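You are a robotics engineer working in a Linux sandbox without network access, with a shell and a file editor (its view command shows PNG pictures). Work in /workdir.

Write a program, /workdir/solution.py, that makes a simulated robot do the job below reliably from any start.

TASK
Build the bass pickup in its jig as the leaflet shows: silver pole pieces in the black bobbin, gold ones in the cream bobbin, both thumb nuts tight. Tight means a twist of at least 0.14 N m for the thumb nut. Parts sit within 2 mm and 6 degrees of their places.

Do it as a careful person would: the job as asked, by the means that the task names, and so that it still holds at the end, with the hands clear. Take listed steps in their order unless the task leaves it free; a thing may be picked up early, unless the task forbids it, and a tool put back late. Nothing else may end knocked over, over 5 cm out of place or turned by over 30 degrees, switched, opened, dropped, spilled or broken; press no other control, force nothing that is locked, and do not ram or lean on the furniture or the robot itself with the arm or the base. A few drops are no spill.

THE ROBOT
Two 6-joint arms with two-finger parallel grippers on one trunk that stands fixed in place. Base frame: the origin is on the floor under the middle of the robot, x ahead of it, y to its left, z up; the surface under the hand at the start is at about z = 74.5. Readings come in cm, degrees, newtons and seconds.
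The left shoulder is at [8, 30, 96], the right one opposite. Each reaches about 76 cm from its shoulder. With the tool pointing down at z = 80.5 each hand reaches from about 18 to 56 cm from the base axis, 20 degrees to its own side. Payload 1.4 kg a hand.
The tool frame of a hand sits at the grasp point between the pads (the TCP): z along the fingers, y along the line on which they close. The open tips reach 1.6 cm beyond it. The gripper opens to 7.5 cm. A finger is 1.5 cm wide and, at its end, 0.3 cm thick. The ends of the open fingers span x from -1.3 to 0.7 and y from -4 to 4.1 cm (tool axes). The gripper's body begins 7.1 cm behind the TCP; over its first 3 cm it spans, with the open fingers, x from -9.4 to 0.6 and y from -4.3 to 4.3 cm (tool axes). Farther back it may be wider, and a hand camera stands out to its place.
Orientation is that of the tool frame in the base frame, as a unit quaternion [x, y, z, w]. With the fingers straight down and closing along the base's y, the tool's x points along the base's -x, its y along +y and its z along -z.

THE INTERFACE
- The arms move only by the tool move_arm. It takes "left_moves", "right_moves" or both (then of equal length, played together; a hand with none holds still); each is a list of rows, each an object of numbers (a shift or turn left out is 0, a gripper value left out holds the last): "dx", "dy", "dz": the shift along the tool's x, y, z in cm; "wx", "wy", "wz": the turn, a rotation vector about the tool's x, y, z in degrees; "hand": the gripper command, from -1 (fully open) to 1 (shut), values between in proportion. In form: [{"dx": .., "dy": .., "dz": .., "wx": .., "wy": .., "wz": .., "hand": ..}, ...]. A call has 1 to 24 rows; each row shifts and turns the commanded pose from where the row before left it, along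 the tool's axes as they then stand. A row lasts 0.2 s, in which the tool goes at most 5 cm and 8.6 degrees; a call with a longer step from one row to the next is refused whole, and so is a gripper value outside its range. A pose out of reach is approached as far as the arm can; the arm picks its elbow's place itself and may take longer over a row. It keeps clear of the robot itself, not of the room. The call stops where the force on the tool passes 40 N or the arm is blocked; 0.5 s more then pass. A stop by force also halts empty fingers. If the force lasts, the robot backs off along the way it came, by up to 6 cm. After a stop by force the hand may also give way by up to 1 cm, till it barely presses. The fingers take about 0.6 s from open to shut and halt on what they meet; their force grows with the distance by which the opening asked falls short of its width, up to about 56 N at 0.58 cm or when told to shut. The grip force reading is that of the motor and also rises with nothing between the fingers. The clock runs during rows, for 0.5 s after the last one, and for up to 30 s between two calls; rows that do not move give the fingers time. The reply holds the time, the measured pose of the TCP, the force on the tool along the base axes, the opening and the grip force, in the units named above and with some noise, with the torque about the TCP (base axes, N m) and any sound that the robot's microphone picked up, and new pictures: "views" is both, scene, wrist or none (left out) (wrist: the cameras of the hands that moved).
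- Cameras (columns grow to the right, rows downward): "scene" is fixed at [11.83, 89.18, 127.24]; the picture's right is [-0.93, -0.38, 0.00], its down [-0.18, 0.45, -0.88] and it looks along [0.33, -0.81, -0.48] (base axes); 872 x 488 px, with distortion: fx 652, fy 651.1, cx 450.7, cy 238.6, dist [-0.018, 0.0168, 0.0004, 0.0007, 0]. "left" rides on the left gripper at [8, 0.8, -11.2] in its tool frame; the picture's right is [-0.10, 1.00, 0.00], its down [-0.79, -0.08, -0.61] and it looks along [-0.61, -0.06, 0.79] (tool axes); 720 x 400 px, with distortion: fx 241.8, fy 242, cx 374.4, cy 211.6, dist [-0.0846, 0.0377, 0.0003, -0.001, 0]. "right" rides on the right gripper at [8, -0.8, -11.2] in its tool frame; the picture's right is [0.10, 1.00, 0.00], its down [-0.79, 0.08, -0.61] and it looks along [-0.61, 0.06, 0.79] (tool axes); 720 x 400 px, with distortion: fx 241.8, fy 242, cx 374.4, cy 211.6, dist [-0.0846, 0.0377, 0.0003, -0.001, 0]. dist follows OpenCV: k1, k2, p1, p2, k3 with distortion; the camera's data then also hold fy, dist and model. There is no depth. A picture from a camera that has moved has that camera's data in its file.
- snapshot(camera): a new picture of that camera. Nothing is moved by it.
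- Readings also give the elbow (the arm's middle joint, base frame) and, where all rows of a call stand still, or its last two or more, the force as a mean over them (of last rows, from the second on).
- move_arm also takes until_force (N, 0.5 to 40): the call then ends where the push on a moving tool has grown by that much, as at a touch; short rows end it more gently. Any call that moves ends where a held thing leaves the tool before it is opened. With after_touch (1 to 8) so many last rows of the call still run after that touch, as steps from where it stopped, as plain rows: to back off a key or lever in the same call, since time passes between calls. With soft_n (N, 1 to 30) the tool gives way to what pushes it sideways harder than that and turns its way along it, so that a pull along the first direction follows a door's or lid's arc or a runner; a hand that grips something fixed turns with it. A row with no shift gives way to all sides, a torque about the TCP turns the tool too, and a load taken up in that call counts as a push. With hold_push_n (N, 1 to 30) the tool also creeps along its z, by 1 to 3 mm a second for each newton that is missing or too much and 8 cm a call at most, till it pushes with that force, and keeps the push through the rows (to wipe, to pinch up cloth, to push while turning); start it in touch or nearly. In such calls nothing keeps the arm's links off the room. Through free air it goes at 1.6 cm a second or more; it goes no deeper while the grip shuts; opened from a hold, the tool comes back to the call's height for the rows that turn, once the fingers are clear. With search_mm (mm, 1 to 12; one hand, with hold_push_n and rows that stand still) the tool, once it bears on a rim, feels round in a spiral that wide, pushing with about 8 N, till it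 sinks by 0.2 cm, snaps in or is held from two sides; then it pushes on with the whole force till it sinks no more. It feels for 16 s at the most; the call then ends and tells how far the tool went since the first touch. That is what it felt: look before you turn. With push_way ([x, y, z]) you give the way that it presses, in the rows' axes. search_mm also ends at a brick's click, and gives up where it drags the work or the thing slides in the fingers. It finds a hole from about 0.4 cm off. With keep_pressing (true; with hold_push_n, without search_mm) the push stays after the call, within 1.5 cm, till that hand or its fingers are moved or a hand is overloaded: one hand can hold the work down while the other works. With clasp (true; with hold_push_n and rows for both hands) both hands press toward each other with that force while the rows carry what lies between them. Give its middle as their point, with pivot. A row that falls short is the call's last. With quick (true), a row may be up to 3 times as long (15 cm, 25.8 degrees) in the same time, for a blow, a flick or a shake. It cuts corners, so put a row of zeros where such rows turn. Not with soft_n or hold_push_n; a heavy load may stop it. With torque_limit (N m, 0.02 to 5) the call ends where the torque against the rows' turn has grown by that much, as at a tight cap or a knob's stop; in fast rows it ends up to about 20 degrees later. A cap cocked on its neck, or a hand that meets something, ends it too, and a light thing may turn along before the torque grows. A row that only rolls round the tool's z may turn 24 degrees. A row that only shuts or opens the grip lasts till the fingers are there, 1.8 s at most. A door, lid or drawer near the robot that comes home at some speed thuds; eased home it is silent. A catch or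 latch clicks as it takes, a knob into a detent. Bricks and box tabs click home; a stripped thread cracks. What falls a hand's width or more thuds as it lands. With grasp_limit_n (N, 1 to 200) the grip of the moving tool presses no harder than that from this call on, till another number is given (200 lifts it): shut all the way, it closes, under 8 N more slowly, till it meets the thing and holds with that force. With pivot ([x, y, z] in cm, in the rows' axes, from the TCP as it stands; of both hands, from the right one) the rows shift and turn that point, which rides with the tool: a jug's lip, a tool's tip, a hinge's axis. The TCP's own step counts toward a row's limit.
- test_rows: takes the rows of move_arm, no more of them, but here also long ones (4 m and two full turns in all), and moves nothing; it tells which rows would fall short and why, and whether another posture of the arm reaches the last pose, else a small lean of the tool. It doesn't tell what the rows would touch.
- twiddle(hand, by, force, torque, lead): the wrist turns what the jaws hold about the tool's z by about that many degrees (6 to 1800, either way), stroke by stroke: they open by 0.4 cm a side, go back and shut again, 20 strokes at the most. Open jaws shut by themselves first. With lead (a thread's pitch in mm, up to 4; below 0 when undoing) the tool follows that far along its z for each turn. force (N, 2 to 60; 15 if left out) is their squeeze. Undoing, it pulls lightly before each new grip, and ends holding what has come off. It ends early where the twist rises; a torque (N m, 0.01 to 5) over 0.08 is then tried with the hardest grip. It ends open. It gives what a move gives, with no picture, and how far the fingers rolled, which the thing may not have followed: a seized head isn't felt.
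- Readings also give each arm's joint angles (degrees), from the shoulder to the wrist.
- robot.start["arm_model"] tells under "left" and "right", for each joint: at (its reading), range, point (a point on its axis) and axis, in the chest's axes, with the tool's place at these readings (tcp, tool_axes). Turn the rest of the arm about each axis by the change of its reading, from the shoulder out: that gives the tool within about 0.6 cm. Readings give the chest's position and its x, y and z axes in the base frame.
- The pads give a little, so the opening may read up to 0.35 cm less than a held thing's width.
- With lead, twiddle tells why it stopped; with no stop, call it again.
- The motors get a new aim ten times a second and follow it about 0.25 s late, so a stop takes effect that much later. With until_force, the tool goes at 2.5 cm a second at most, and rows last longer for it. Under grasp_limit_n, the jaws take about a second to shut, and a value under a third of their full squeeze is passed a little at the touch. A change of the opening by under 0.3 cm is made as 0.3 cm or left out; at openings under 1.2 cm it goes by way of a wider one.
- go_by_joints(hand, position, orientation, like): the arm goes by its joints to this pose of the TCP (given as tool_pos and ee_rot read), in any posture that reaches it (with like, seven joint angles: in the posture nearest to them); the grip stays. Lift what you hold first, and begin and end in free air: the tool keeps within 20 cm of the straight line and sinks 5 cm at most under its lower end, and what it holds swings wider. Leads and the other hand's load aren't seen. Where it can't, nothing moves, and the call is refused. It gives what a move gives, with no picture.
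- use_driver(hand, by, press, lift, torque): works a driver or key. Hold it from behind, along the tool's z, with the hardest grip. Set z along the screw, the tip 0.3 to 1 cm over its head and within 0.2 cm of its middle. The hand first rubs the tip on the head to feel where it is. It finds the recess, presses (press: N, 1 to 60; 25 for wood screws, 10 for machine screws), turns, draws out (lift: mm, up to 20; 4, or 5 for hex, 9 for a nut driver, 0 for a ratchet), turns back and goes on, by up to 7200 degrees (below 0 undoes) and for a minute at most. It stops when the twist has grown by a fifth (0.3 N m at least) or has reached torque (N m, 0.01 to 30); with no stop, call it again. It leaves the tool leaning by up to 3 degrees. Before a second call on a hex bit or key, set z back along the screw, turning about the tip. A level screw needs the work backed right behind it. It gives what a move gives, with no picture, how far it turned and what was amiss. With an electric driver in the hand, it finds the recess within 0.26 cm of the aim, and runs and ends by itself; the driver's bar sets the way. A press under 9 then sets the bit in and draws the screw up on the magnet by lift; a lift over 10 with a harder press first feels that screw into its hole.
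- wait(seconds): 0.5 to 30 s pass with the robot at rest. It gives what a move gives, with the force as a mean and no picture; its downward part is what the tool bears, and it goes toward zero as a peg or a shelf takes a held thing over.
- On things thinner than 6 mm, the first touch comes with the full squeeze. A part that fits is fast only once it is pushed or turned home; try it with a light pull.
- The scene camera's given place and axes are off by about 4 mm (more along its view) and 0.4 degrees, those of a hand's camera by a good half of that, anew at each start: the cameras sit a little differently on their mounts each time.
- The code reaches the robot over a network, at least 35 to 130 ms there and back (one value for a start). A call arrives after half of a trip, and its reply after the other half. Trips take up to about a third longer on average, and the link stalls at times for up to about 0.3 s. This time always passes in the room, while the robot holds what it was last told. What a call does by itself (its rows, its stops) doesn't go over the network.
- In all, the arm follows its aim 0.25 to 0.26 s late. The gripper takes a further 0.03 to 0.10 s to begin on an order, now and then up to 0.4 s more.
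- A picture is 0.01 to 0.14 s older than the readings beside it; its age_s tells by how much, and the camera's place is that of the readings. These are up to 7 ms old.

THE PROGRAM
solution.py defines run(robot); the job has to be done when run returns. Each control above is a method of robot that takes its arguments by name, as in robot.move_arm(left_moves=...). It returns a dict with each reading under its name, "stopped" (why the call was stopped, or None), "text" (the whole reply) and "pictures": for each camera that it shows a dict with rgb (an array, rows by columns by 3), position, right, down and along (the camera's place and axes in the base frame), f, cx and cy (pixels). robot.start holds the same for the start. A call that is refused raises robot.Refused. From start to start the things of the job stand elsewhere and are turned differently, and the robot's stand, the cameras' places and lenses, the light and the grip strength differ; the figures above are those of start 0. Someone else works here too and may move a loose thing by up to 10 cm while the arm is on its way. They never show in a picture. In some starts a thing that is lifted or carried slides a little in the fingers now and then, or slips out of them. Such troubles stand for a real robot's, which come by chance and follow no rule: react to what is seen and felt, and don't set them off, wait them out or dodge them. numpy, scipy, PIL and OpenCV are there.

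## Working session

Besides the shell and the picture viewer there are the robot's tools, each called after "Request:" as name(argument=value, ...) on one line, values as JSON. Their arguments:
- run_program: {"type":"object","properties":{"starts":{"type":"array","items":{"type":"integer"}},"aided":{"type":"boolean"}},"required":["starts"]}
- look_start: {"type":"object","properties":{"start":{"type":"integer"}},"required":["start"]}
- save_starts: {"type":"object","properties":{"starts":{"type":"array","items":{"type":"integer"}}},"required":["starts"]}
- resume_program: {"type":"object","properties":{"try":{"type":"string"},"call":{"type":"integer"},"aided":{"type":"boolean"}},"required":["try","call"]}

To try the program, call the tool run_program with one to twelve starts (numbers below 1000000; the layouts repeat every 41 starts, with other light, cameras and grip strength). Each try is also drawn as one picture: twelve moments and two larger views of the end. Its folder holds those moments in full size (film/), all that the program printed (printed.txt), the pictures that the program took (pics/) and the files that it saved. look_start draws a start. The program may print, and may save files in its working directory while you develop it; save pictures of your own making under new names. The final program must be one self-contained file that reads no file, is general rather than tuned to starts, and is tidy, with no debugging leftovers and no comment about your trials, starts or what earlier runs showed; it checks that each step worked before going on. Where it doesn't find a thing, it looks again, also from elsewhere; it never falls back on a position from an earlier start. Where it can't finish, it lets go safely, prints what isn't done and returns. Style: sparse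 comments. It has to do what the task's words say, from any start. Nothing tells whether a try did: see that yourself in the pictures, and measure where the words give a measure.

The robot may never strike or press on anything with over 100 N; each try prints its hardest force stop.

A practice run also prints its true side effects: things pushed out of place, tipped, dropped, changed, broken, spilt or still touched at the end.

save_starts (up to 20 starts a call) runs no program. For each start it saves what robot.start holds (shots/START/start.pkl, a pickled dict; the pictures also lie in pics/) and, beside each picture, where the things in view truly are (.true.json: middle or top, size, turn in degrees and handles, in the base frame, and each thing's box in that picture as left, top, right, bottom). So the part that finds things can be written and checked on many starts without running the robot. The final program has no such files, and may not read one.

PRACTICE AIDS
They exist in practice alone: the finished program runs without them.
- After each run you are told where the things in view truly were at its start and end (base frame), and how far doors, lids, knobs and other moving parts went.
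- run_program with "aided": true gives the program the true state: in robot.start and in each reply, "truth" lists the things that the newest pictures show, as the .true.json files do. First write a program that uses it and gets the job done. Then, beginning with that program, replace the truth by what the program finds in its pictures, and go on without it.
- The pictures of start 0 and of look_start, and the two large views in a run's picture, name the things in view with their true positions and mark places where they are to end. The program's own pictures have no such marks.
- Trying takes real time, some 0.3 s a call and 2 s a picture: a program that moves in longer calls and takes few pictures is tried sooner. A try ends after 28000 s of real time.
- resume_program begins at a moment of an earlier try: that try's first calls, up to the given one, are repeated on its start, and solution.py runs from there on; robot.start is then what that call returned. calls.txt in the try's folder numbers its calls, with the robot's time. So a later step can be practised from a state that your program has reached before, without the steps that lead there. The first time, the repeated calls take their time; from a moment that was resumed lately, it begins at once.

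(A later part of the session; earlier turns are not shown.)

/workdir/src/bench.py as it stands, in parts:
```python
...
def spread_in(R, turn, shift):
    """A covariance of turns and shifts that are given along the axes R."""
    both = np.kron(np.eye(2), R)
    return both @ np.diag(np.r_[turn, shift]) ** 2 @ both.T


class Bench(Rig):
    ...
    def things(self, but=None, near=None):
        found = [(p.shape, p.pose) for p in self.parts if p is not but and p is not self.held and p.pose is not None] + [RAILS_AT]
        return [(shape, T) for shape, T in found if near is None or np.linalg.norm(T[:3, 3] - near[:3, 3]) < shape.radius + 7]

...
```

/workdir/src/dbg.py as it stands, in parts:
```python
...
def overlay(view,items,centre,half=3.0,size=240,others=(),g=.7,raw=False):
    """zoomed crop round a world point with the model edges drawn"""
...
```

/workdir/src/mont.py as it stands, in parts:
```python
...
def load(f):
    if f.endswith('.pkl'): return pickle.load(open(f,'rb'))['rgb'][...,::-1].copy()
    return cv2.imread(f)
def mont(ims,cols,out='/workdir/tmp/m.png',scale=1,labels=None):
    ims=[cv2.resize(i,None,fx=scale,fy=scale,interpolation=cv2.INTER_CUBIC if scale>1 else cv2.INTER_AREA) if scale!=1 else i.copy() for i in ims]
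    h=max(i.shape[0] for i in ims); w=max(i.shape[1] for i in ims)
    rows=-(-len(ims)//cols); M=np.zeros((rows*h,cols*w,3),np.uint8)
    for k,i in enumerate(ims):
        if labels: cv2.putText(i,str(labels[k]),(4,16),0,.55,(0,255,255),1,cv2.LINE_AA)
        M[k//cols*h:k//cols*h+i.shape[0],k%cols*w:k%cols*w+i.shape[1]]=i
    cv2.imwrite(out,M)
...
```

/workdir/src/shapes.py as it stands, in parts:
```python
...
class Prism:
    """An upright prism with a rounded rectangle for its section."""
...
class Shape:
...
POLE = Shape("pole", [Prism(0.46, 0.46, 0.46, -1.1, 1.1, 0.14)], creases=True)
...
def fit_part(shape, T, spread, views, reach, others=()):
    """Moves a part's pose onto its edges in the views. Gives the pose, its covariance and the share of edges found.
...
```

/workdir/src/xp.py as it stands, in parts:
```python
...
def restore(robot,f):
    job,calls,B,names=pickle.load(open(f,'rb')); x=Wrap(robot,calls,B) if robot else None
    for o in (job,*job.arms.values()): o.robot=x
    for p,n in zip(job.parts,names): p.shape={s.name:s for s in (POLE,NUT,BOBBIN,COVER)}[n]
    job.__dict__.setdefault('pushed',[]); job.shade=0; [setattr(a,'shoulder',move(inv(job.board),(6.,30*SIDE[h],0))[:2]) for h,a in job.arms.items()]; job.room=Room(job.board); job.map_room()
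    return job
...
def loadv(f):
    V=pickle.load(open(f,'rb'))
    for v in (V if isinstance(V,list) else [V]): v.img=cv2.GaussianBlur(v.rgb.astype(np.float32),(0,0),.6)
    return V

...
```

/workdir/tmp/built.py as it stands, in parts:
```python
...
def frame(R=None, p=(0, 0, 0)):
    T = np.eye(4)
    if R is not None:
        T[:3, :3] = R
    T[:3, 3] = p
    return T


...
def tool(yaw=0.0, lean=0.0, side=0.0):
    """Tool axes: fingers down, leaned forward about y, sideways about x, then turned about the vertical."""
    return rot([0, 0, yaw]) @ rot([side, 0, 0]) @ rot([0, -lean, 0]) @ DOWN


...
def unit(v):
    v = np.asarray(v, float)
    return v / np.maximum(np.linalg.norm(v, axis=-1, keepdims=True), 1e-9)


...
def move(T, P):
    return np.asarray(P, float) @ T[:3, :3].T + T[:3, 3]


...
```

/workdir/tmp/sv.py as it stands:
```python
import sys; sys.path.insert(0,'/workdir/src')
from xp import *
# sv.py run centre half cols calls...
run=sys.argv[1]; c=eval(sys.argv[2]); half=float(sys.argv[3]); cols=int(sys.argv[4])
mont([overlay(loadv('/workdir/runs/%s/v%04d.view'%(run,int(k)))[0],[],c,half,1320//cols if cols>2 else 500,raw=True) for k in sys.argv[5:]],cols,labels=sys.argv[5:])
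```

```bash
cd /workdir; ./lg 061 "Trying|!!|Error|Refused|way to|<<< .*False" 130; for d in runs/061_start*; do echo -n "${d##*/}: "; awk '/^>>>/{n=0} /  peck/{n++} /^<<</{printf "%d ", n} /^push/{p++} /^route/{r++} END{print "pushes",p,"routes",r}' $d/log.txt; done
```

```text
== 061_start43
Trying again: the bobbin is not where it was
== 061_start45
!! stopped stopped in row 1 (right hand): the held thing left the tool; the commanded pose is now the measured one 793
Trying again: stopped in row 1 (right hand): the held thing left the tool; the commanded pose is now the measured one
Trying again: the nut sits badly in the hand
Trying again: the nut sits badly in the hand
== 061_start47
Trying again: the bobbin is not where it was
== 061_start56
Trying again: the bobbin cannot be taken the right way
Trying again: the bobbin is not down in its place
== 061_start59
Trying again: the bobbin is not down in its place
Trying again: the bobbin is not down in its place
Trying again: the bobbin is not down in its place
== 061_start60
Trying again: the nut is not where it was
Trying again: the nut is not where it was
Trying again: the nut is not where it was
Trying again: the nut is not where it was
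Trying again: the nut is not where it was
<<< thumb nut 2 False call 1036 t 1353 cpu 151 21:42
== 061_start64
Trying again: the bobbin is not down in its place
== 061_start74
Trying again: the bobbin sits badly in the hand
Trying again: the pole is of the other colour
061_start43: 0 0 1 2 1 3 1 3 2 1 1 1 1 pushes  routes 19
061_start45: 0 0 1 1 4 1 1 1 1 1 1 6 3 pushes 4 routes 23
061_start47: 0 0 1 1 1 2 1 1 1 3 1 1 1 pushes 5 routes 24
061_start56: 0 0 1 1 1 2 6 1 1 1 2 1 1 pushes  routes 29
061_start59: 0 0 1 1 1 1 1 2 2 5 1 1 1 pushes 2 routes 24
061_start60: 0 0 4 2 1 9 1 1 1 6 1 1 0 pushes 2 routes 23
061_start64: 0 0 1 2 1 2 1 1 4 2 1 1 2 pushes 5 routes 22
061_start74: 0 0 1 1 1 2 1 1 2 1 1 1 2 pushes 13 routes 33
```

```bash
cd /workdir; cat > st <<'E'
#!/bin/bash
# st run_startN "step" regex [width]
grep -v "    aim" /workdir/runs/$1/log.txt | awk -v a=">>> $2" 'index($0,a){f=1} f&&/^<<</{exit} f' | grep -E "$3" | sed 's/  */ /g; s/\[ /[/g; s/ \]/]/g' | cut -c1-${4:-170}
E
chmod +x st; ./st 061_start60 "thumb nut 2" . | head -22; echo; ./st 061_start56 "cream" "route|Trying|in jig|lower|stir|found|in hand" | head -50;  ./st 061_start56 "black" "route|Trying|in jig|stir" | head -20
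```

```text
>>> thumb nut 2
 short [-0.1 -0.22 -0.75 0.35 -0.19 0.06] [29.02 53.5 61.41 31.31 18.21 30.]
stud [-0.01 -6.11 2.94] 0.0 [(array([0. , -0.1, 2.8]), -90.0)]
stud [-0.05 6.09 2.95] 0.49575035439391896 [(array([0. , -0.1, 2.8]), -90.0)]
found nut [-6.75 -3.23 0.98] [0.98 -0.13 0.12] 0.00 TRUE[-0.05 -0.07 0.12] t90 y-5 #972
route nut [-6.75 -3.23 0.98] right cost 4.1 direct inf start 0.3 to [-10.57 1.86 0.97] [0. 0.98 0.18] G [-0. -115. -0.] [-0.95 0. 0.26]
 refit nut share 0.26 [0.01 0.06 0.96 0.01 -0.08 -0.] [415] TRUE[-0.06 0.01 0.13] t90 y-5 #974
Trying again: the nut is not where it was
stud [-0.01 -6.11 2.94] 0.0 [(array([0. , -0.1, 2.8]), -90.0)]
stud [-0.04 6.08 2.95] 0.4598951081372491 [(array([0. , -0.1, 2.8]), -90.0)]
found nut [-6.77 -3.27 0.99] [0.99 -0.12 0.1] 0.00 TRUE[-0.03 -0.03 0.11] t90 y-5 #987
route nut [-6.77 -3.27 0.99] right cost 4.3 direct inf start 0.6 to [-10.57 1.86 0.97] [0. 0.98 0.18] G [-0. -115. -0.] [-0.95 0. 0.26]
 refit nut share 0.26 [0.01 0.07 0.93 -0.02 -0.03 -0.] [446] TRUE[-0.01 -0. 0.11] t90 y-5 #989
Trying again: the nut is not where it was
stud [-0.01 -6.11 2.94] 0.0 [(array([0. , -0.1, 2.8]), -90.0)]
stud [-0.06 6.08 2.95] 0.5318942199671713 [(array([0. , -0.1, 2.8]), -90.0)]
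found nut [-6.77 -3.22 0.99] [0.99 -0.11 0.09] 0.00 TRUE[-0.03 -0.08 0.11] t90 y-5 #1002
route nut [-6.77 -3.22 0.99] right cost 4.1 direct inf start 0.5 to [-10.57 1.86 0.97] [0. 0.98 0.18] G [-0. -110. -0.] [-0.99 0. 0.34]
 refit nut share 0.29 [0. 0.03 -1.13 -0.01 -0.03 -0.] [437] TRUE[-0.03 -0.05 0.11] t90 y-5 #1004
Trying again: the nut is not where it was
stud [-0.01 -6.11 2.94] 0.0 [(array([0. , -0.1, 2.8]), -90.0)]
stud [-0.07 6.08 2.95] 0.45578424953598357 [(array([0. , -0.1, 2.8]), -90.0)]

found bobbin [5.9 11.6 0.67] [-0. -0.01 1.] 0.40 TRUE[-0. 0. -0.07] t0 y74 #59
route bobbin [5.9 11.6 0.67] left cost 10.6 direct inf start 3.0 to [-24.95 13.56 -0.25] [0. 0. 1.] G [-29. -29. -86.] [0. -2.23 1.37]
 in hand [-1.37 -0.01 2.27] [-0.6 0.01 -0.8]
 lower [0.31 0.5 -0.16 -0.13 -0.01 0.04]
 lower [-0.04 0.18 -0.04 -0.01 -0.08 0.09]
found bobbin [-24.93 13.5 -0.27] [-0.04 0.01 1.] 0.65 TRUE[0.03 -0. -0.03] t0 y0 #77
route bobbin [-24.93 13.5 -0.27] left cost 7.2 direct inf start 0.0 to [-24.95 13.56 -0.25] [0. 0. 1.] G [0. 0. -90.] [0. 0. 1.3]
 in hand [0. -0.01 1.25] [0. 0. -1.]
 lower [0.05 -0.2 -0.13 -0.09 -0.14 0.05]
 lower [-0.14 -0.02 0. -0.08 -0.08 0.06]
found bobbin [-25. 13.55 -0.27] [-0.04 0.01 1.] 0.64 TRUE[0. -0.05 -0.03] t0 y0 #95
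route bobbin [-25. 13.55 -0.27] left cost 7.2 direct inf start 0.0 to [-24.95 13.56 -0.25] [0. 0. 1.] G [0. 0. -90.] [0. 0. 1.3]
 in hand [-0.12 -0. 1.26] [-0. 0. -1.]
 lower [0.1 0.23 -0.08 -0.1 0.12 -0.17]
 lower [-0.08 0.19 -0.16 -0.02 0. 0.08]
found bobbin [-24.91 13.65 -0.27] [-0.04 0. 1.] 0.64 TRUE[0.01 -0.05 -0.03] t0 y0 #113
route bobbin [-24.91 13.65 -0.27] left cost 7.2 direct inf start 0.0 to [-24.95 13.56 -0.25] [0. 0. 1.] G [0. 0. -90.] [0. 0. 1.3]
 in hand [0. -0.01 1.32] [-0. 0. -1.]
 lower [0.11 -0. -0.19 -0.05 -0.06 0.03]
 lower [0.04 0.04 -0.17 -0.03 -0.06 0.09]
found bobbin [-24.94 13.57 -0.27] [-0.04 0.01 1.] 0.64 TRUE[-0.06 0.03 -0.03] t0 y0 #131
route bobbin [-24.94 13.57 -0.27] left cost 7.2 direct inf start 0.0 to [-24.95 13.56 -0.25] [0. 0. 1.] G [0. 0. -90.] [0. 0. 1.3]
 in hand [-0.1 -0.01 1.3] [0. 0. -1.]
 lower [0.09 0.23 -0.08 -0.06 0.07 -0.01]
 lower [-0.06 -0.15 -0.04 -0.08 0.05 0.07]
found bobbin [-24.96 13.71 -0.27] [-0.03 0.01 1.] 0.65 TRUE[-0.04 -0.01 -0.03] t0 y0 #149
route bobbin [-24.96 13.71 -0.27] left cost 7.2 direct inf start 0.0 to [-24.95 13.56 -0.25] [0. 0. 1.] G [0. 0. -90.] [0. 0. 1.3]
 in hand [-0.1 -0.01 1.28] [0. 0. -1.]
 lower [0.25 0.28 -0.23 -0.18 0.15 -0.27]
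 lower [-0.13 -0.16 -0.05 0.06 -0.09 0.08]
found bobbin [-24.86 13.68 -0.27] [-0.04 0.01 1.] 0.64 TRUE[-0.04 0.02 -0.03] t0 y0 #167
route bobbin [-24.86 13.68 -0.27] left cost 7.2 direct inf start 0.0 to [-24.95 13.56 -0.25] [0. 0. 1.] G [0. 0. -90.] [0. 0. 1.3]
 in hand [0.09 -0.01 1.33] [0. 0. -1.]
 lower [0.2 0.33 0.16 -0.18 0.13 -0.03]
 lower [0.1 0.23 0.09 -0.07 0.02 0.1]
found bobbin [-24.8 13.82 -0.27] [-0.04 0.01 1.] 0.65 TRUE[0. -0.02 -0.03] t0 y-1 #189
route bobbin [-24.8 13.82 -0.27] left cost 7.2 direct inf start 0.0 to [-24.95 13.56 -0.25] [0. 0. 1.] G [0. 0. -90.] [0. 0. 1.3]
 in hand [0.12 -0. 1.38] [-0. 0. -1.]
 lower [0.08 0.1 -0. -0.03 -0.04 -0.02]
 lower [-0. 0.16 0.12 0.07 -0.08 0.1]
found bobbin [-24.82 13.6 -0.27] [-0.04 0. 1.] 0.64 TRUE[0.02 -0. -0.03] t0 y1 #207
route bobbin [-24.82 13.6 -0.27] left cost 7.2 direct inf start 0.0 to [-24.95 13.56 -0.25] [0. 0. 1.] G [0. 0. -90.] [0. 0. 1.3]
 in hand [-0.12 -0.01 1.3] [0. 0. -1.]
 lower [-0.11 -0.05 -0.05 0. 0.02 0.05]
 lower [0.16 -0.02 0.04 0. 0.08 0.1]
found bobbin [-24.82 13.77 -0.27] [-0.04 0. 1.] 0.65 TRUE[0.02 0.03 -0.03] t0 y0 #227
route bobbin [-24.82 13.77 -0.27] left cost 7.2 direct inf start 0.0 to [-24.95 13.56 -0.25] [0. 0. 1.] G [0. 0. -90.] [0. 0. 1.3]
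 in hand [-0.2 -0.01 1.26] [0.01 0. -1.]
 lower [-0.15 -0.1 -0.21 -0.09 -0.08 0.05]
 lower [0.36 0.65 0.06 -0.28 0.22 0.1]
route bobbin [-11.67 34.94 -0.21] left cost 5.2 direct inf start 0.0 to [-24.95 19.56 -0.25] [0. 0. 1.] G [0. 0. -90.] [0. 0. 1.3]
route bobbin [-24.92 19.61 -0.29] right cost 3.5 direct 3.5 start 1.1 to [-1.44 0.49 4.06] [0.17 -0.05 0.98] G [0. -45. 0.] [-0.67 0. 1.84]
 stir [0.03 3.85 -0.26 0.17 -0.04 0.12] TRUE[0.04 0.02 0.15] t9 y0 #393
 in jig [0.01 -0.12 -0.14 0.04 -0.02 0.] [0.52 0.38 0.34 0.5 0.34 0.29] TRUE[0. 0.04 -0.05] t0 y0 #399
```

```bash
cd /workdir; for s in 59 64 56; do for w in cream black; do ./st 061_start$s $w "route|Trying|in jig|stir|in hand|held|carry" | grep -B7 -A1 -E "^ stir" | grep -v "^--" | cut -c1-150; echo; done; done | head -90
```

```text
 held bobbin shares [0.61 0.64 0.61] [-0.14 -0.44 0.06 -0.02 -0.01 -0.02] 143 TRUE[-0.09 0.13 0.11] t1 y0 #96
 held bobbin shares [0.61 0.6 0.62] [-0.15 -0.02 -0.07 -0. -0.01 0.] 131 TRUE[-0.01 0.23 0.07] t1 y0 #98
route bobbin [-25.4 4.64 -0.28] right cost 3.1 direct 3.1 start 2.3 to [0.86 0.49 4.06] [0.17 -0.05 0.98] G [0. -50. 0.] [-0.74 0. 1.78]
 in hand [0.94 0.07 1.71] [-0.77 0.01 -0.63]
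carry cost [0.69]
 held bobbin shares [0.5 0.24 0.52] [0.25 -2.66 -0.76 0.07 0. 0.04] 306 TRUE[0.11 -0.05 -0.08] t9 y5 #123
 held bobbin shares [0.54 0.54 0.55] [-0.14 -1.2 -0.06 -0.02 0.01 -0.01] 287 TRUE[0.07 -0.09 -0.09] t12 y5 #125
 stir [1.26 4.24 -0.49 0.13 0.26 0.41] TRUE[0.04 0.41 0.35] t6 y2 #128
 in jig [2.65 -0.15 0.07 0.08 0.45 0.21] [0.11 0.57 0.32 0.43 0.57 0.15] TRUE[-0.04 -0.04 0.04] t3 y0 #134
 in jig [2.69 -0.56 -0.11 0.08 0.45 0.21] [0.11 0.6 0.39 0.58 0.6 0.18] TRUE[-0.04 -0.04 0.04] t3 y0 #140
Trying again: the bobbin is not down in its place
route bobbin [1.24 0.44 3.16] right cost 2.4 direct 2.4 start 1.6 to [0.87 0.48 4.06] [0.17 -0.05 0.98] G [0. -50. 0.] [-0.74 0. 1.78]
 in hand [0.81 0.03 1.8] [-0.76 -0.01 -0.65]
carry cost [0.9]
 held bobbin shares [0.52 0.51 0.52] [0.04 0.07 -0.2 0. -0.01 0.] 303 TRUE[0.02 0.01 0.05] t11 y2 #164
 held bobbin shares [0.49 0.48 0.49] [-0.06 -0.32 0.16 -0.01 -0. -0.01] 282 TRUE[-0.02 -0. 0.] t11 y2 #166
 stir [0.6 4.04 -0.55 0.19 0.04 0.35] TRUE[0.13 0.03 0.45] t6 y1 #169
 in jig [2.28 -0.49 -1.02 0.1 0.04 0.2] [0.18 0.57 0.39 0.51 0.56 0.17] TRUE[-0.08 -0.01 -0.05] t3 y0 #176
 in jig [2.53 -0.78 -0.79 0.11 0.04 0.19] [0.2 0.6 0.45 0.58 0.58 0.28] TRUE[-0.08 -0.01 -0.04] t3 y0 #182
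Trying again: the bobbin is not down in its place
route bobbin [1.28 0.01 3.14] right cost 3.2 direct 3.2 start 2.4 to [0.89 0.48 4.06] [0.17 -0.05 0.98] G [0. -55. 0.] [-0.79 0. 1.7]
 in hand [1.12 -0.02 1.75] [-0.82 -0.01 -0.57]
carry cost [0.8]
 held bobbin shares [0.57 0.55 0.58] [0.16 -2.51 -0.53 0.02 0.06 0.] 306 TRUE[-0.09 -0.03 0.] t9 y1 #207
 held bobbin shares [0.48 0.48 0.49] [0.05 0.04 -0.13 0. -0.04 0.] 282 TRUE[-0.05 0. 0.01] t11 y1 #209
 stir [0.17 3.95 -0.33 0.28 -0.07 0.11] TRUE[0.1 0.03 0.15] t11 y1 #212
 in jig [0.12 9.59 0.51 0.07 -0.02 0.21] [0.16 0.59 0.59 0.27 0.22 0.2] TRUE[0.03 0.05 -0.06] t11 y1 #218
 in jig [0.03 9.67 0.34 0.08 -0.02 0.21] [0.23 0.59 0.59 0.24 0.23 0.21] TRUE[0.02 0.04 -0.06] t11 y1 #224
Trying again: the bobbin is not down in its place
route bobbin [1.28 -0.04 3.16] right cost 2.1 direct 2.1 start 1.3 to [0.91 0.47 4.06] [0.17 -0.05 0.98] G [0. -55. 0.] [-0.79 0. 1.7]
 in hand [0.89 0.03 1.6] [-0.82 -0.01 -0.57]
carry cost [0.81]
 held bobbin shares [0.43 0.42 0.43] [0.21 0.38 -0.39 0.03 -0. 0.02] 327 TRUE[-0.01 -0.01 0.] t11 y2 #244
 held bobbin shares [0.43 0.43 0.44] [0.11 0.07 -0.2 -0. 0.01 0.] 280 TRUE[-0. -0.05 0.02] t12 y1 #247
 stir [0.41 4.06 -0.91 0.19 -0.14 0.13] TRUE[0.09 -0.07 0.15] t10 y0 #250
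 in jig [0.05 -0.22 -0.1 0.07 -0.03 0.] [0.61 0.57 0.4 0.57 0.36 0.33] TRUE[0.02 -0.03 -0.05] t0 y0 #256

 held bobbin shares [0.57 0.57 0.59] [-0.05 -0.87 0.01 -0.01 0. 0.] 244 TRUE[0.08 -0.04 0.08] t1 y0 #279
 held bobbin shares [0.63 0.63 0.64] [-0.08 0.05 -0.01 -0. 0. 0.] 235 TRUE[0.08 0.02 0.04] t1 y0 #281
route bobbin [-25.49 8.48 -0.3] right cost 1.6 direct 1.6 start 1.0 to [-1.48 0.45 4.06] [0.17 -0.05 0.98] G [0. -45. 0.] [-0.67 0. 1.84]
 in hand [0.73 0.02 1.75] [-0.7 -0.01 -0.72]
carry cost [0.64]
 held bobbin shares [0.62 0.61 0.63] [0.06 0.26 0.05 0.01 -0.01 0.01] 323 TRUE[0.04 0.02 -0.02] t11 y0 #302
 held bobbin shares [0.56 0.56 0.57] [-0.05 0.23 -0.01 0.01 0.01 0.01] 340 TRUE[0.03 -0.02 0.03] t11 y0 #304
 stir [0.09 4.31 -0.34 0.09 -0.01 0.04] TRUE[0.08 0.06 0.05] t5 y0 #307
 in jig [0.17 -2.41 -0.08 0.16 0.04 -0.] [0.54 0.59 0.38 0.49 0.29 0.28] TRUE[-0.09 0.02 -0.05] t0 y0 #314

route bobbin [14.84 33.61 -0.23] left cost inf direct inf start inf to [0.91 0.48 4.06] [0.17 -0.05 0.98] G [41. 41. -83.] [0. 0.95 3.81]
route bobbin [6.08 35.8 -0.2] left cost inf direct inf start inf to [0.91 0.48 4.06] [0.17 -0.05 0.98] G [41. 41. -83.] [0. 0.95 3.81]
route bobbin [-5.24 37.9 -0.23] left cost 4.4 direct 4.4 start 1.1 to [0.91 0.48 4.06] [0.17 -0.05 0.98] G [0. -45. 0.] [-0.67 0. 1.84]
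 in hand [0.94 -0.02 1.71] [-0.69 -0. -0.72]
carry cost [4.08]
 held bobbin shares [0.71 0.71 0.71] [-0. -1.96 -0.11 -0. 0. -0.] 250 TRUE[0.02 -0.02 0.02] t10 y0 #168
 held bobbin shares [0.71 0.71 0.71] [-0.02 -0.24 -0.02 -0. -0. -0.] 277 TRUE[-0.01 -0.04 -0.02] t12 y0 #171
 stir [-0.11 4.23 -0.36 0.13 0.06 0.21] TRUE[0.09 -0.08 0.15] t7 y0 #176
 in jig [-0.31 -1.24 -0.36 0.08 -0.03 -0.] [0.73 0.77 0.38 0.69 0.37 0.39] TRUE[0.01 -0.05 -0.05] t0 y0 #182

route bobbin [-11.45 32.05 0.66] left cost 1.8 direct 1.8 start 0.8 to [-1.46 0.48 4.06] [0.17 -0.05 0.98] G [0. -45. 0.] [-0.67 0. 1.84]
 in hand [0.79 -0.18 1.79] [-0.7 0.01 -0.71]
carry cost [0.88]
 held bobbin shares [0.56 0.56 0.57] [0.05 -0.42 -0.12 0.02 0.04 0.02] 349 TRUE[0.16 0.03 -0.1] t11 y-6 #225
 held bobbin shares [0.58 0.57 0.59] [-0.03 -0.1 0.01 -0. -0. 0.] 369 TRUE[0.21 0.01 -0.08] t11 y-6 #227
 stir [0.27 4.69 0.18 -0.16 -0.07 0.44] TRUE[-0.04 0.12 0.45] t5 y-3 #230
 in jig [-0.27 -0.04 -2.79 -0.11 0.17 0.38] [0.1 0.68 0.6 0.61 0.39 0.21] TRUE[-0.03 -0.05 -0.03] t0 y-3 #236
 in jig [-0.28 0.13 -2.83 -0.13 0.18 0.39] [0.1 0.66 0.64 0.65 0.42 0.35] TRUE[-0.01 -0.05 -0.04] t0 y-3 #242
Trying again: the bobbin is not down in its place
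route bobbin [-1.29 0.15 3.34] left cost 2.0 direct 2.0 start 0.9 to [-1.45 0.5 4.06] [0.17 -0.05 0.98] G [0. -45. 0.] [-0.67 0. 1.84]
 in hand [0.74 -0.03 1.7] [-0.7 0. -0.72]
carry cost [1.19]
 held bobbin shares [0.62 0.63 0.62] [-0.04 0.75 0.05 0.01 -0.02 0.01] 309 TRUE[0.04 -0.02 0.01] t11 y-1 #262
 held bobbin shares [0.58 0.58 0.58] [-0.11 -0.28 0.01 -0. 0.02 -0.] 310 TRUE[-0.01 0.03 0.01] t11 y0 #264
 stir [-0.11 4.26 0.18 0.15 0.02 0.11] TRUE[0.06 -0.1 0.05] t5 y0 #267
 in jig [-0.27 -3.33 -0.13 0.15 -0.02 0.] [0.52 0.58 0.24 0.51 0.3 0.28] TRUE[-0.09 -0.07 -0.05] t0 y0 #273

 held bobbin shares [0.77 0.77 0.78] [-0.09 -0.17 -0. 0. 0. 0.] 291 TRUE[0.04 0.06 0.04] t0 y0 #263
 held bobbin shares [0.79 0.79 0.8] [-0.08 -0.05 0.01 0. -0. 0.] 271 TRUE[0.04 0.04 0.1] t0 y0 #265
route bobbin [-24.93 13.56 -0.28] right cost 6.3 direct 6.3 start 3.4 to [0.89 0.51 4.06] [0.17 -0.05 0.98] G [0. -50. 0.] [-0.74 0. 1.78]
 in hand [0.73 0.06 1.69] [-0.76 -0.01 -0.65]
carry cost [2.57]
 held bobbin shares [0.68 0.68 0.69] [0.22 -0.61 -0.75 0.05 -0.02 0.03] 318 TRUE[0.01 -0.03 -0.07] t11 y3 #289
 held bobbin shares [0.65 0.65 0.65] [-0.11 0.03 -0.04 -0. -0. -0.] 285 TRUE[0.03 0.04 -0.06] t12 y3 #291
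 stir [0.49 4.22 -0.77 0.02 0.12 0.45] TRUE[0.01 0.09 0.45] t4 y2 #294
 in jig [2.54 -0.82 0.08 0.01 0.11 0.22] [0.21 0.74 0.61 0.68 0.7 0.26] TRUE[-0. 0.08 0.03] t3 y0 #300
 in jig [2.62 -0.78 0.16 0.02 0.12 0.21] [0.2 0.73 0.71 0.72 0.72 0.28] TRUE[-0.01 0.07 0.04] t3 y0 #306
Trying again: the bobbin is not down in its place
route bobbin [1.21 0.13 3.16] right cost 6.2 direct 6.2 start 3.3 to [0.92 0.49 4.06] [0.17 -0.05 0.98] G [0. -50. 0.] [-0.74 0. 1.78]
 in hand [0.84 0.02 1.61] [-0.77 -0. -0.64]
carry cost [2.64]
 held bobbin shares [0.67 0.67 0.67] [-0.01 -0.41 -0.1 -0.01 -0.01 -0.] 294 TRUE[0.05 -0.03 -0.06] t12 y2 #326
 held bobbin shares [0.67 0.67 0.67] [-0.04 0.03 -0.1 -0. 0.02 -0.] 295 TRUE[-0.01 -0.05 -0.05] t13 y2 #329
```

```bash
cd /workdir; ./st 061_start60 "gold pole 4" "route|in hand|tried|peck|on rim|held|wig" 150; ./st 061_start60 "silver pole 4" "route|in hand|tried|on rim|wig" 150;  ./st 061_start56 "silver pole 1" "route|in hand|tried|on rim|wig" 150; ./st 061_start45 "thumb nut 1" "route|in hand|tried|on rim|wig|Try|carry" 150;
```

```text
route pole [-19. -12.03 0.17] right cost 1.9 direct 1.9 start 0.6 to [1.22 2.79 3.9] [0. 0. 1.] G [0. 30. 0.] [0.52 0. 1.81]
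 in hand [-0.33 -0.06 1.6] [0.5 -0. -0.87]
 held pole shares [0.66 0.62 0.] [-0.01 -0.11 -0. -0.04 -0.04 -0.02] 220 TRUE[0.14 0.11 -0.03] t0 y85 #401
 held pole shares [0.59 0.56 0.] [0.01 -0.07 0. -0.02 0. -0.02] 219 TRUE[0.1 0.16 -0.01] t0 y85 #403
 on rim [0.57 0.57] [-0.05 -0.02 0. -0.07 0.01 -0.01] sight -1.00 TRUE[0.22 0.08 -0.] t1 y83 #407
 held pole shares [0. 0.26 0.] [-0.01 -0.05 -0.01 -0.01 -0.03 -0.] 220 TRUE[0.21 0.07 0.01] t0 y83 #409
 tried [0. 0. 0.] [0.03 -0.04 -0.02]
 peck felt -0.01 seen -0.04 T [-0.64 1.74 -2.64 0.05 -0.06 0.01] TRUE[0.28 0.01 -0.] t2 y82 #422 [17.62 62.46 57.09 47.21 28.62 -109.7]
 tried [-0.04 0.04 0.] [0. 0.01 -0.07]
 peck felt -0.01 seen 0.03 T [-0.68 2.1 -2.62 0.04 0.02 0.01] TRUE[0.28 0.11 -0.] t2 y82 #431 [17.7 62.92 56.16 48.04 28.7 -109.79]
 tried [-0.06 0.08 0.] [-0.08 0.04 -0.08]
 peck felt 0.00 seen 0.05 T [-0.58 1.27 -1.14 -0.04 0.04 -0.] TRUE[0.18 0.11 -0.] t1 y83 #438 [17.68 63.08 55.89 48.1 28.8 -108.1]
 held pole shares [0. 0. 0.] [0.01 -0.09 0.01 0.01 0.02 0.01] 211 TRUE[0.18 0.12 -0.04] t1 y83 #440
 on rim [0. 0.] [-0.05 0.02 0. 0.05 0.04 0.01] sight -1.00 TRUE[0.08 -0.01 -0.] t1 y84 #449
 held pole shares [0. 0. 0.] [-0. -0. -0. 0. 0. 0.] 199 TRUE[0.09 -0. -0.06] t1 y84 #451
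 tried [0.1 -0.08 0.] [0.2 -0.1 -0.04]
 peck felt -0.00 seen -0.00 T [-0.93 1.73 -0.29 0.2 -0.13 0.] TRUE[0.28 -0.09 -0.] t1 y84 #460 [17.38 64.73 52.42 50.81 28.89 -106.7]
 tried [0. 0.1 0.] [0.12 0.1 0.06]
 peck felt -0.02 seen 0.04 T [-1.32 3.63 -1.13 0.05 0.08 0.02] TRUE[0.18 0.11 -0.] t3 y83 #474 [17.63 65.92 49.69 53.49 28.9 -107.9]
 tried [-0.02 0.12 0.] [0.05 0.15 0.05]
 peck felt -0.02 seen 0.04 T [-1.2 3.57 -1.15 0.1 0.12 0.02] TRUE[0.18 0.11 -0.] t3 y82 #480 [17.58 66.06 49.46 53.47 29. -108.01]
 held pole shares [0. 0. 0.] [-0. 0. 0. -0. 0. 0.] 207 TRUE[0.08 0.06 0.] t3 y82 #482
 on rim [0. 0.] [0. 0. 0. 0. 0. 0.] sight -1.00 TRUE[0.13 -0.01 -0.] t3 y83 #489
 held pole shares [0. 0. 0.] [-0. 0. 0. -0. 0. 0.] 207 TRUE[0.05 -0. 0.03] t3 y83 #491
 tried [0.06 -0.12 0.] [0.26 -0.03 0.06]
 peck felt -0.01 seen -0.02 T [-0.91 3.19 0.39 0.17 -0.12 0.01] TRUE[0.28 -0.09 -0.] t3 y84 #506 [17.3 67.3 47.19 54.99 29.5 -105.8]
 tried [0.06 -0.12 0.] [0.24 -0.02 0.04]
 peck felt -0.01 seen -0.03 T [-0.7 2.65 1.76 0.18 -0.02 0.01] TRUE[0.28 0.01 -0.] t2 y85 #511 [17.29 68.19 45.38 55.98 29.7 -104.2]
 tried [0.06 -0.12 0.] [-0.02 0. -0.25]
 wiggle 0.43410265636561585
 peck felt 0.63 seen 0.63 T [0.42 0.21 0.36 -0.14 0.06 -0.63] TRUE[-0.02 0.11 -0.6] t0 y84 #528 [17.46 63.06 57.89 45.6 29.7 -106.2]
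route pole [-12.42 -13.93 1.11] right cost 1.2 direct 1.2 start 0.8 to [-1.17 2.83 3.89] [0. 0. 1.] G [0. 25. 0.] [0.44 0. 1.85]
 in hand [-0.23 -0.05 1.77] [0.42 0. -0.91]
 on rim [0.61 0.61] [-0.06 0.07 -0. 0.01 -0. -0.02] sight -0.99 TRUE[0.12 -0.04 0.01] t0 y-7 #723
 tried [0. 0. 0.] [-0.05 -0.01 -0.1]
 tried [0.04 0.02 0.] [0.01 0.1 -0.1]
 tried [0.04 -0.06 0.] [0.16 0.03 -0.07]
 on rim [0.61 0.61] [-0.07 0.06 -0. 0.01 0. 0.02] sight -0.99 TRUE[0.07 -0. 0.01] t1 y-3 #770
 tried [0.04 -0.06 0.] [0.21 -0.14 0.01]
 tried [0.04 -0.06 0.] [0. -0.11 -0.07]
 tried [0.04 -0.02 0.] [-0.08 -0.06 -0.2]
route pole [-8.69 -25.2 1.09] right cost 3.4 direct 3.4 start 0.6 to [-1.15 -2.87 3.91] [0. 0. 1.] G [0. 40. 0.] [0.67 0. 1.4]
 in hand [-0.39 0.05 1.59] [0.64 0. -0.77]
 on rim [0.57 0.57] [0.03 0.04 -0. -0.01 0. 0.03] sight -0.99 TRUE[0.03 0.1 -0.01] t1 y-90 #633
 tried [0. 0. 0.] [-0. -0.13 -0.03]
 tried [0. 0.02 0.] [-0. 0.01 -0.05]
 tried [-0.06 0.08 0.] [0.04 0.08 0.05]
 on rim [0.46 0.46] [0.03 0. -0. -0.01 -0. -0.01] sight -0.99 TRUE[-0.02 0.09 -0.01] t3 y-88 #674
 tried [-0.08 0.06 0.] [-0.04 0.04 -0.06]
 tried [0.08 -0.06 0.] [0.03 0.06 -0.01]
 tried [0.1 -0.06 0.] [-0.1 -0.17 -0.52]
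route nut [-15.8 -0.98 0.09] right cost 6.3 direct 6.3 start 1.1 to [-0.02 -6.15 4.5] [-0. 0. 1.] G [0. 50. 0.] [0.8 0. 1.87]
 in hand [-1.02 -0.05 1.67] [0.76 0.01 -0.64]
carry cost [6.47]
Trying again: stopped in row 1 (right hand): the held thing left the tool; the commanded pose is now the measured one
route nut [-15.49 -0.78 0.05] right cost 6.6 direct 6.6 start 1.3 to [0.01 -6.16 4.5] [-0. 0. 1.] G [0. 50. 0.] [0.8 0. 1.62]
 in hand [-0.99 0.01 1.4] [0.76 0. -0.64]
carry cost [inf]
Trying again: the nut sits badly in the hand
route nut [-2.03 -20.1 0.97] right cost 7.2 direct 7.2 start 1.8 to [-0. -6.15 4.5] [-0. 0. 1.] G [0. 50. 0.] [0.8 0. 1.62]
 in hand [-0.94 0.01 1.54] [0.76 -0.01 -0.64]
carry cost [inf]
Trying again: the nut sits badly in the hand
route nut [-17.78 -37.69 0.06] right cost 5.9 direct 5.9 start 0.6 to [-0. -6.15 4.5] [-0. 0. 1.] G [0. 50. 0.] [0.8 0. 1.62]
 in hand [-0.7 -0. 1.67] [0.77 0.01 -0.64]
carry cost [5.53]
 on rim [0.48 0.48] [0.04 0.04 0. -0.02 -0.01 0.05] sight -0.96 TRUE[0.07 0.01 0.] t2 y12 #898
 tried [0. 0. 0.] [0.08 -0.27 -0.01]
 wiggle 0.055971537603725974
 tried [0. 0. 0.] [-0.08 -0.21 -0.12]
 wiggle 0.11619070108175578
 tried [0. 0. 0.] [0.04 -0.12 -0.09]
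 wiggle 0.1489545527808911
 on rim [0.55 0.55] [-0.01 -0.01 0. 0. 0. 0.02] sight -0.95 TRUE[0.07 0.01 -0.] t2 y11 #1012
 tried [0. 0.02 0.] [-0.13 -0.13 -0.05]
 wiggle 0.025418335217033405
 tried [0. 0.02 0.] [0.12 -0.04 0.02]
 wiggle 0.02569063274361083
 tried [-0.02 0.02 0.] [-0.02 0.05 0.09]
 wiggle 0.32824644923236956
```

```bash
cd /workdir; grep -A32 "#898$" runs/061_start45/log.txt | sed 's/  */ /g' | cut -c1-150; grep -A26 "#723$" runs/061_start60/log.txt | sed 's/  */ /g' | cut -c1-150; cd tmp; python sv.py 061_start60 "(1.2,2.8,4.8)" 2.2 4 401 403 407 422
```

```text
 on rim [0.48 0.48] [ 0.04 0.04 0. -0.02 -0.01 0.05] sight -0.96 TRUE[0.07 0.01 0. ] t2 y12 #898
 held nut shares [0.51 0.5 0.5 ] [ 0.05 -0. 0.06 -0. 0. -0. ] 366 TRUE[ 0.08 0.01 -0.03] t2 y12 #900
 aim 0.36 [ 0.34 0. 0. -0.7 0. 0. ] [ 0.21 0.04 0.48 -0.99 0.02 -0.2 ]
 aim 0.26 [ 0.25 0. 0. 0. 0. -0.75] [ 0.02 -0.36 1.79 -0.73 -0.02 -0.61]
 aim 0.40 [ 0.34 0. 0. -1.07 0. 0. ] [ 0.28 -0.15 1.45 -2.18 0.09 -0.09]
 aim 0.32 [ 0.31 0. 0. -0.49 0. 0. ] [ 0.1 -0.01 -0.04 -0.38 -0.02 0.1 ]
 aim 0.28 [ 0.28 0. 0. 0. 0. -0.78] [ 0.21 0.13 0.43 -0.14 -0.1 -0.71]
 aim 0.31 [ 0.3 0. 0. -0.34 0. 0. ] [ 0.2 -0.08 0.96 -1.41 0.02 -0.2 ]
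 aim 0.30 [0.25 0. 0. 0. 0. 1.7 ] [ 0.1 0.21 -0.92 0.97 -0.12 1.59]
 aim 0.23 [ 0.22 0. 0. -0. 0. 0. ] [ 0. 0.05 -1.42 0.81 0.02 0. ]
 aim 0.38 [0.3 0. 0. 0.51 0. 0. ] [ 0.13 1.2 -3. 2.39 0.1 0.3 ]
 aim 0.32 [0.23 0. 0. 0.54 0. 0. ] [-0.06 -0.02 -1.48 1.64 -0.07 0.01]
 tried [0. 0. 0.] [ 0.08 -0.27 -0.01]
 wiggle 0.055971537603725974
 peck felt 0.00 seen 0.03 T [ 0.94 -1.09 -0.02 0.42 -0.16 -0. ] TRUE[ 0.5 -0.15 0. ] t2 y11 #930 [ 12.77 79.36 35.07 47.59 49.6 -109.5 ]
 aim 0.36 [0.26 0. 0. 0.64 0. 0. ] [ 0.17 -0.03 0.86 -0.32 0.1 -0.01]
 aim 0.21 [ 0.2 0. 0. -0. 0. 0. ] [ 0.04 -0.08 1.58 -0.83 0.08 -0.11]
 aim 0.27 [ 0.19 0. 0. -0.92 0. 0. ] [ 0.17 -0.1 1.17 -1.53 0.29 -0.11]
 aim 0.26 [ 0.06 0. 0. -1.04 0. 0. ] [-0.08 -0.24 1.22 -1.86 0.04 0.01]
 aim 0.21 [ 0.15 0. 0. -0.74 0. 0. ] [ 0.15 0.11 0.3 -0.7 0.1 0. ]
 aim 0.14 [ 0.06 0. 0. -0.57 0. 0. ] [ 0.02 0.05 0.61 -1.01 -0.03 -0.01]
 aim 0.14 [ 0.08 0. 0. -0.53 0. 0. ] [-0.01 0.14 -0.31 -0.13 -0.03 -0.01]
 aim 0.09 [ 0.09 0. 0. 0. 0. -0.58] [ 0.12 -0.1 0.1 -0. -0.2 -0.7 ]
 aim 0.07 [0.07 0. 0. 0. 0. 0. ] [-0.17 0.08 0.5 -0.09 0.02 0.1 ]
 aim 0.16 [ 0.15 0. 0. -0.32 0. 0. ] [ 0.03 0.04 0.47 -0.61 0.02 0.1 ]
 tried [0. 0. 0.] [-0.08 -0.21 -0.12]
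 wiggle 0.11619070108175578
 peck felt -0.01 seen 0.03 T [ 1. -1.03 -0.01 0.45 -0.12 0.01] TRUE[ 0.5 -0.15 0. ] t2 y11 #962 [ 12.84 79.7 34.42 48.02 49.7 -109.59]
 aim 0.22 [0.2 0. 0. 0. 0. 0. ] [ 0.18 0.01 0.54 -0.17 0.01 0.01]
 aim 0.20 [ 0.19 0. 0. -0.38 0. 0. ] [ 0.14 -0. -0.24 -0.14 -0.01 -0.01]
 aim 0.14 [ 0.13 0. 0. -0. 0. 0. ] [ 0.03 0.08 -0.1 0.02 0.02 0.01]
 aim 0.13 [0.12 0. 0. 0. 0. 0. ] [-0.03 -0.04 0.93 -0.2 -0.02 -0. ]
 aim 0.21 [ 0.2 0. 0. -0.39 0. 0. ] [ 0.08 0.13 0.63 -0.68 -0. 0.01]
 on rim [0.61 0.61] [-0.06 0.07 -0. 0.01 -0. -0.02] sight -0.99 TRUE[ 0.12 -0.04 0.01] t0 y-7 #723
 held pole shares [0.6 0.6 0.71] [ 0.06 -0.13 0.03 0. 0. 0. ] 219 TRUE[ 0.13 -0.09 0.01] t0 y-7 #725
 aim 0.38 [0.35 0. 0. 0. 0. 1.44] [ 0.24 -0. 0.19 -0.11 0.01 1.1 ]
 aim 0.27 [0.28 0. 0. 0. 0. 0. ] [ 0.06 -0.02 0.09 -0.11 -0.01 -0. ]
 aim 0.25 [0.25 0. 0. 0. 0. 0.37] [ 0.24 0.05 0.06 0.14 -0.2 0.51]
 aim 0.16 [ 0.19 0. 0. 0. 0. -1.2 ] [ 0.1 -0.03 -0.06 0.05 0. -1.31]
 aim 0.09 [0.09 0. 0. 0. 0. 0. ] [-0.01 0.05 -0.03 -0.01 0.01 -0. ]
 aim 0.09 [0.09 0. 0. 0. 0. 0. ] [ 0. -0.05 0.02 0. -0.01 -0. ]
 aim 0.09 [0.1 0. 0. 0. 0. 0. ] [ 0.01 0.1 0.22 -0.18 0.01 0. ]
 aim 0.08 [ 0.09 0. 0. -0. 0. 0. ] [ 0.11 -0.1 0.08 -0.02 -0. -0.1 ]
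 tried [0. 0. 0.] [-0.05 -0.01 -0.1 ]
 peck felt 0.09 seen 0.17 T [-0.81 0.76 0.19 -0.09 0.03 -0.09] TRUE[-0.03 -0.03 -0.09] t0 y-6 #736 [ 19.7 56.74 65.5 45.78 23.79 -108.1 ]
 aim 0.11 [ 0. 0. 0. -0.29 0. 0. ] [ 0.07 0.15 0.04 -0.58 -0.02 0. ]
 aim 0.06 [-0. 0. 0.17 0. 0. 0. ] [ 0.08 -0.08 -0.01 0.02 0.01 -0.1 ]
 aim 0.07 [-0.06 0. 0. 0. 0. 1.14] [-0.15 0.02 -0.17 0.28 -0.01 0.89]
 tried [0.04 0.02 0. ] [ 0.01 0.1 -0.1 ]
 peck felt 0.01 seen 0.20 T [-0.62 0.32 0.88 0.02 0.12 -0.01] TRUE[0.07 0.07 0.01] t0 y-6 #744 [ 19.68 57.05 64.85 46.03 23.88 -107.32]
 aim 0.19 [-0.23 0. 0. 0. 0. 1.36] [-0.26 0.03 0.07 -0. -0. 1.1 ]
 aim 0.11 [-0.12 0. 0. -0. 0. 0. ] [-0.04 -0.02 -0.69 0.37 -0. -0.01]
 aim 0.14 [-0.14 0. 0. 0. 0. 2.05] [-0.03 0.01 0.01 0.01 -0.01 1.6 ]
 aim 0.11 [-0.12 0. 0. 0. 0. 0. ] [-0.07 -0.04 -0.13 0.19 0.02 -0.1 ]
 aim 0.09 [-0.09 0. 0. -0. 0. 0. ] [ 0. 0.08 -0.04 -0.08 -0.01 0.1 ]
 aim 0.09 [-0.1 0. 0. 0. 0. 0.6] [-0. -0.04 0.02 0.04 0. 0.59]
 aim 0.10 [-0.1 0. 0. -0. 0. 0. ] [-0.01 0.02 0.02 -0.04 0.02 -0.19]
 aim 0.09 [-0.1 0. 0. -0. 0. 0. ] [-0.08 -0.04 0.03 0.1 -0.01 0.1 ]
 aim 0.06 [-0. 0. 0. 0. 0. -0.9] [ 0.09 0.04 -0.05 -0.02 0.01 -0.8 ]
 aim 0.04 [-0.04 0. 0. 0. 0. 0. ] [-0.1 -0.03 -0.88 0.49 -0.01 0.2 ]
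```

View /workdir/tmp/m.png

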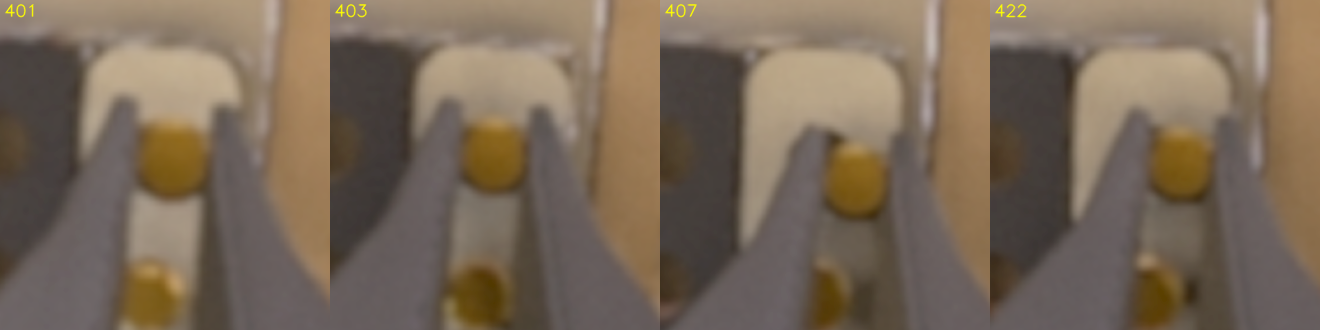

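```bash
cd /workdir/tmp; cat > aimstat.py <<'E'
import re,glob,sys,numpy as np
np.set_printoptions(precision=2,suppress=True,linewidth=200)
A=[]
for f in sorted(glob.glob('/workdir/runs/%s*/log.txt'%sys.argv[1])):
    R=[];n=0;runs=0;prev=False
    for l in open(f):
        if l.startswith('    aim'):
            d,m=[np.array(x.split(),float) for x in re.findall(r'\[([^\]]*)\]',l)[:2]]; R.append((d,m)); runs+=not prev
        prev=l.startswith('    aim')
    if not R: continue
    R=np.array(R); d,m=R[:,0],R[:,1]; e=np.where(d!=0,(m-d)*np.sign(d),np.nan); A.append(R)
    print(f[14:26],len(R),runs,'short',np.nanmedian(e[:,[0,2,3,5]],0),'sd',np.nanstd(e[:,[0,2,3,5]],0),'idle sd',np.nanstd(np.where(d==0,m,np.nan),0))
R=np.concatenate(A); d,m=R[:,0],R[:,1]
for j in (0,2,3,5):
    a=np.abs(d[:,j]); s=m[:,j]*np.sign(d[:,j]); qs=np.percentile(a[a>0],[0,20,40,60,80,100])
    print(j,[('%.2f'%a[k].mean(),'%.2f'%s[k].mean(),'%.2f'%(s-a)[k].std()) for lo,hi in zip(qs,qs[1:]) for k in [(a>=lo)&(a<=hi)]])
E
python aimstat.py 061 2>/dev/null
```

```text
061_start43/ 179 27 short [-0.1  -0.04 -0.16 -0.18] sd [0.08 0.19 0.24 0.19] idle sd [0.1  0.07 0.21 0.19 0.05 0.08]
061_start45/ 185 33 short [-0.1  -0.13 -0.04 -0.2 ] sd [0.1  0.22 0.57 0.39] idle sd [0.07 0.16 0.68 0.45 0.07 0.3 ]
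061_start47/ 116 23 short [-0.07  0.02 -0.16 -0.22] sd [0.12 0.33 0.4  0.14] idle sd [0.08 0.1  0.42 0.37 0.08 0.08]
061_start56/ 153 29 short [-0.09 -0.08 -0.04 -0.22] sd [0.08 0.25 0.42 0.6 ] idle sd [0.07 0.09 0.45 0.47 0.05 0.07]
061_start59/ 124 26 short [-0.12  0.01 -0.14 -0.16] sd [0.07 0.24 0.29 0.18] idle sd [0.07 0.06 0.2  0.23 0.07 0.07]
061_start60/ 237 40 short [-0.07 -0.04 -0.12 -0.16] sd [0.08 0.28 0.27 0.15] idle sd [0.07 0.07 0.25 0.2  0.04 0.07]
061_start64/ 113 29 short [-0.09  0.   -0.13 -0.12] sd [0.08 0.2  0.33 0.17] idle sd [0.06 0.06 0.16 0.23 0.07 0.07]
061_start74/ 108 23 short [-0.1  -0.01 -0.22 -0.23] sd [0.09 0.2  0.39 0.24] idle sd [0.07 0.11 0.41 0.33 0.08 0.06]
0 [('0.06', '0.03', '0.06'), ('0.10', '0.04', '0.06'), ('0.15', '0.05', '0.07'), ('0.21', '0.08', '0.08'), ('0.34', '0.18', '0.10')]
2 [('0.09', '0.11', '0.16'), ('0.11', '0.13', '0.25'), ('0.13', '0.19', '0.24'), ('0.14', '0.21', '0.26'), ('0.17', '0.23', '0.24')]
3 [('0.23', '0.20', '0.33'), ('0.34', '0.34', '0.33'), ('0.46', '0.42', '0.48'), ('0.74', '0.60', '0.37'), ('1.51', '1.27', '0.45')]
5 [('0.40', '0.25', '0.17'), ('0.69', '0.54', '0.19'), ('0.96', '0.77', '0.21'), ('1.29', '1.01', '0.27'), ('1.82', '1.47', '0.55')]
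```

```bash
cd /workdir/tmp; cat > heldfit.py <<'E'
import sys,re,glob; sys.path.insert(0,'/workdir/src')
from xp import *
import shapes
cases=[]
for f in sorted(glob.glob('/workdir/runs/061*/log.txt')):
    run=f[:-8]; j=restore(None,run+'/s02.state'); B=pickle.load(open(run+'/s02.state','rb'))[2]; name=''
    for l in open(f):
        if l.startswith('>>>'): name=l
        if l.startswith('  on rim') and 'pole' in name:
            k=int(l.split('#')[1]); v=loadv(run+'/v%04d.view'%k)[0]
            c=[(move(inv(B),t['centre']),t['tilt']) for t in v.truth if t['name']=='pole piece']; p=min(c,key=lambda c:np.linalg.norm(c[0]-move(v.tool,(0,0,1.5))))
            cases.append((run[-7:],k,v,p[0],j.things(near=frame(None,p[0]))))
out={}
for step in (0.3,0.15,0.1):
    P=Shape('pole',[Prism(.46,.46,.46,-1.1,1.1,.14,step)],creases=True); R=[]
    for run,k,v,p,oth in cases:
        T=frame(None,p)
        for _ in range(3): T,_,s=fit_part(P,T,spread_in(np.eye(3),[.7]*3,(.15,.15,.03)),[v],.28,oth); T[2,3]=p[2]
        y=unit(v.tool[:3,1]*[1,1,0]); x=np.cross(y,[0,0,-1]); e=T[:3,3]-p
        R.append((unit(v.T[:3,3]-p)[2],e@x,e@y,s))
    R=np.array(R); out[step]=R
    for lo,hi in ((0,.7),(.7,.9),(.9,.975),(.975,1)):
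        r=R[(R[:,0]>lo)&(R[:,0]<=hi)]; print(step,lo,len(r),'mean',r[:,1:].mean(0),'sd',r[:,1:].std(0),'max',abs(r[:,1:3]).max(0))
R=out[.15]; worst=np.argsort(-np.hypot(R[:,1],R[:,2]))[:6]
mont([overlay(cases[i][2],[(POLE,frame(None,cases[i][3]))],cases[i][3],1.6,330,cases[i][4]) for i in worst],3,labels=['%s %d %.2f %.2f'%(*cases[i][:2],*R[i,1:3]) for i in worst])
E
python heldfit.py
```

```text
0.3 0 50 mean [-0.02  0.02  0.56] sd [0.04 0.04 0.08] max [0.1 0.1]/workdir/tmp/heldfit.py:23: RuntimeWarning: Mean of empty slice.
  r=R[(R[:,0]>lo)&(R[:,0]<=hi)]; print(step,lo,len(r),'mean',r[:,1:].mean(0),'sd',r[:,1:].std(0),'max',abs(r[:,1:3]).max(0))
numpy/_core/_methods.py:136: RuntimeWarning: invalid value encountered in divide
  ret = um.true_divide(
numpy/_core/_methods.py:222: RuntimeWarning: Degrees of freedom <= 0 for slice
  ret = _var(a, axis=axis, dtype=dtype, out=out, ddof=ddof,
numpy/_core/_methods.py:180: RuntimeWarning: invalid value encountered in divide
  arrmean = um.true_divide(arrmean, div, out=arrmean,
numpy/_core/_methods.py:211: RuntimeWarning: invalid value encountered in divide
  ret = um.true_divide(
Traceback (most recent call last):
  File "/workdir/tmp/heldfit.py", line 23, in <module>
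    r=R[(R[:,0]>lo)&(R[:,0]<=hi)]; print(step,lo,len(r),'mean',r[:,1:].mean(0),'sd',r[:,1:].std(0),'max',abs(r[:,1:3]).max(0))
                                                                                                         ~~~~~~~~~~~~~~~~~^^^
ValueError: zero-size array to reduction operation maximum which has no identity
```

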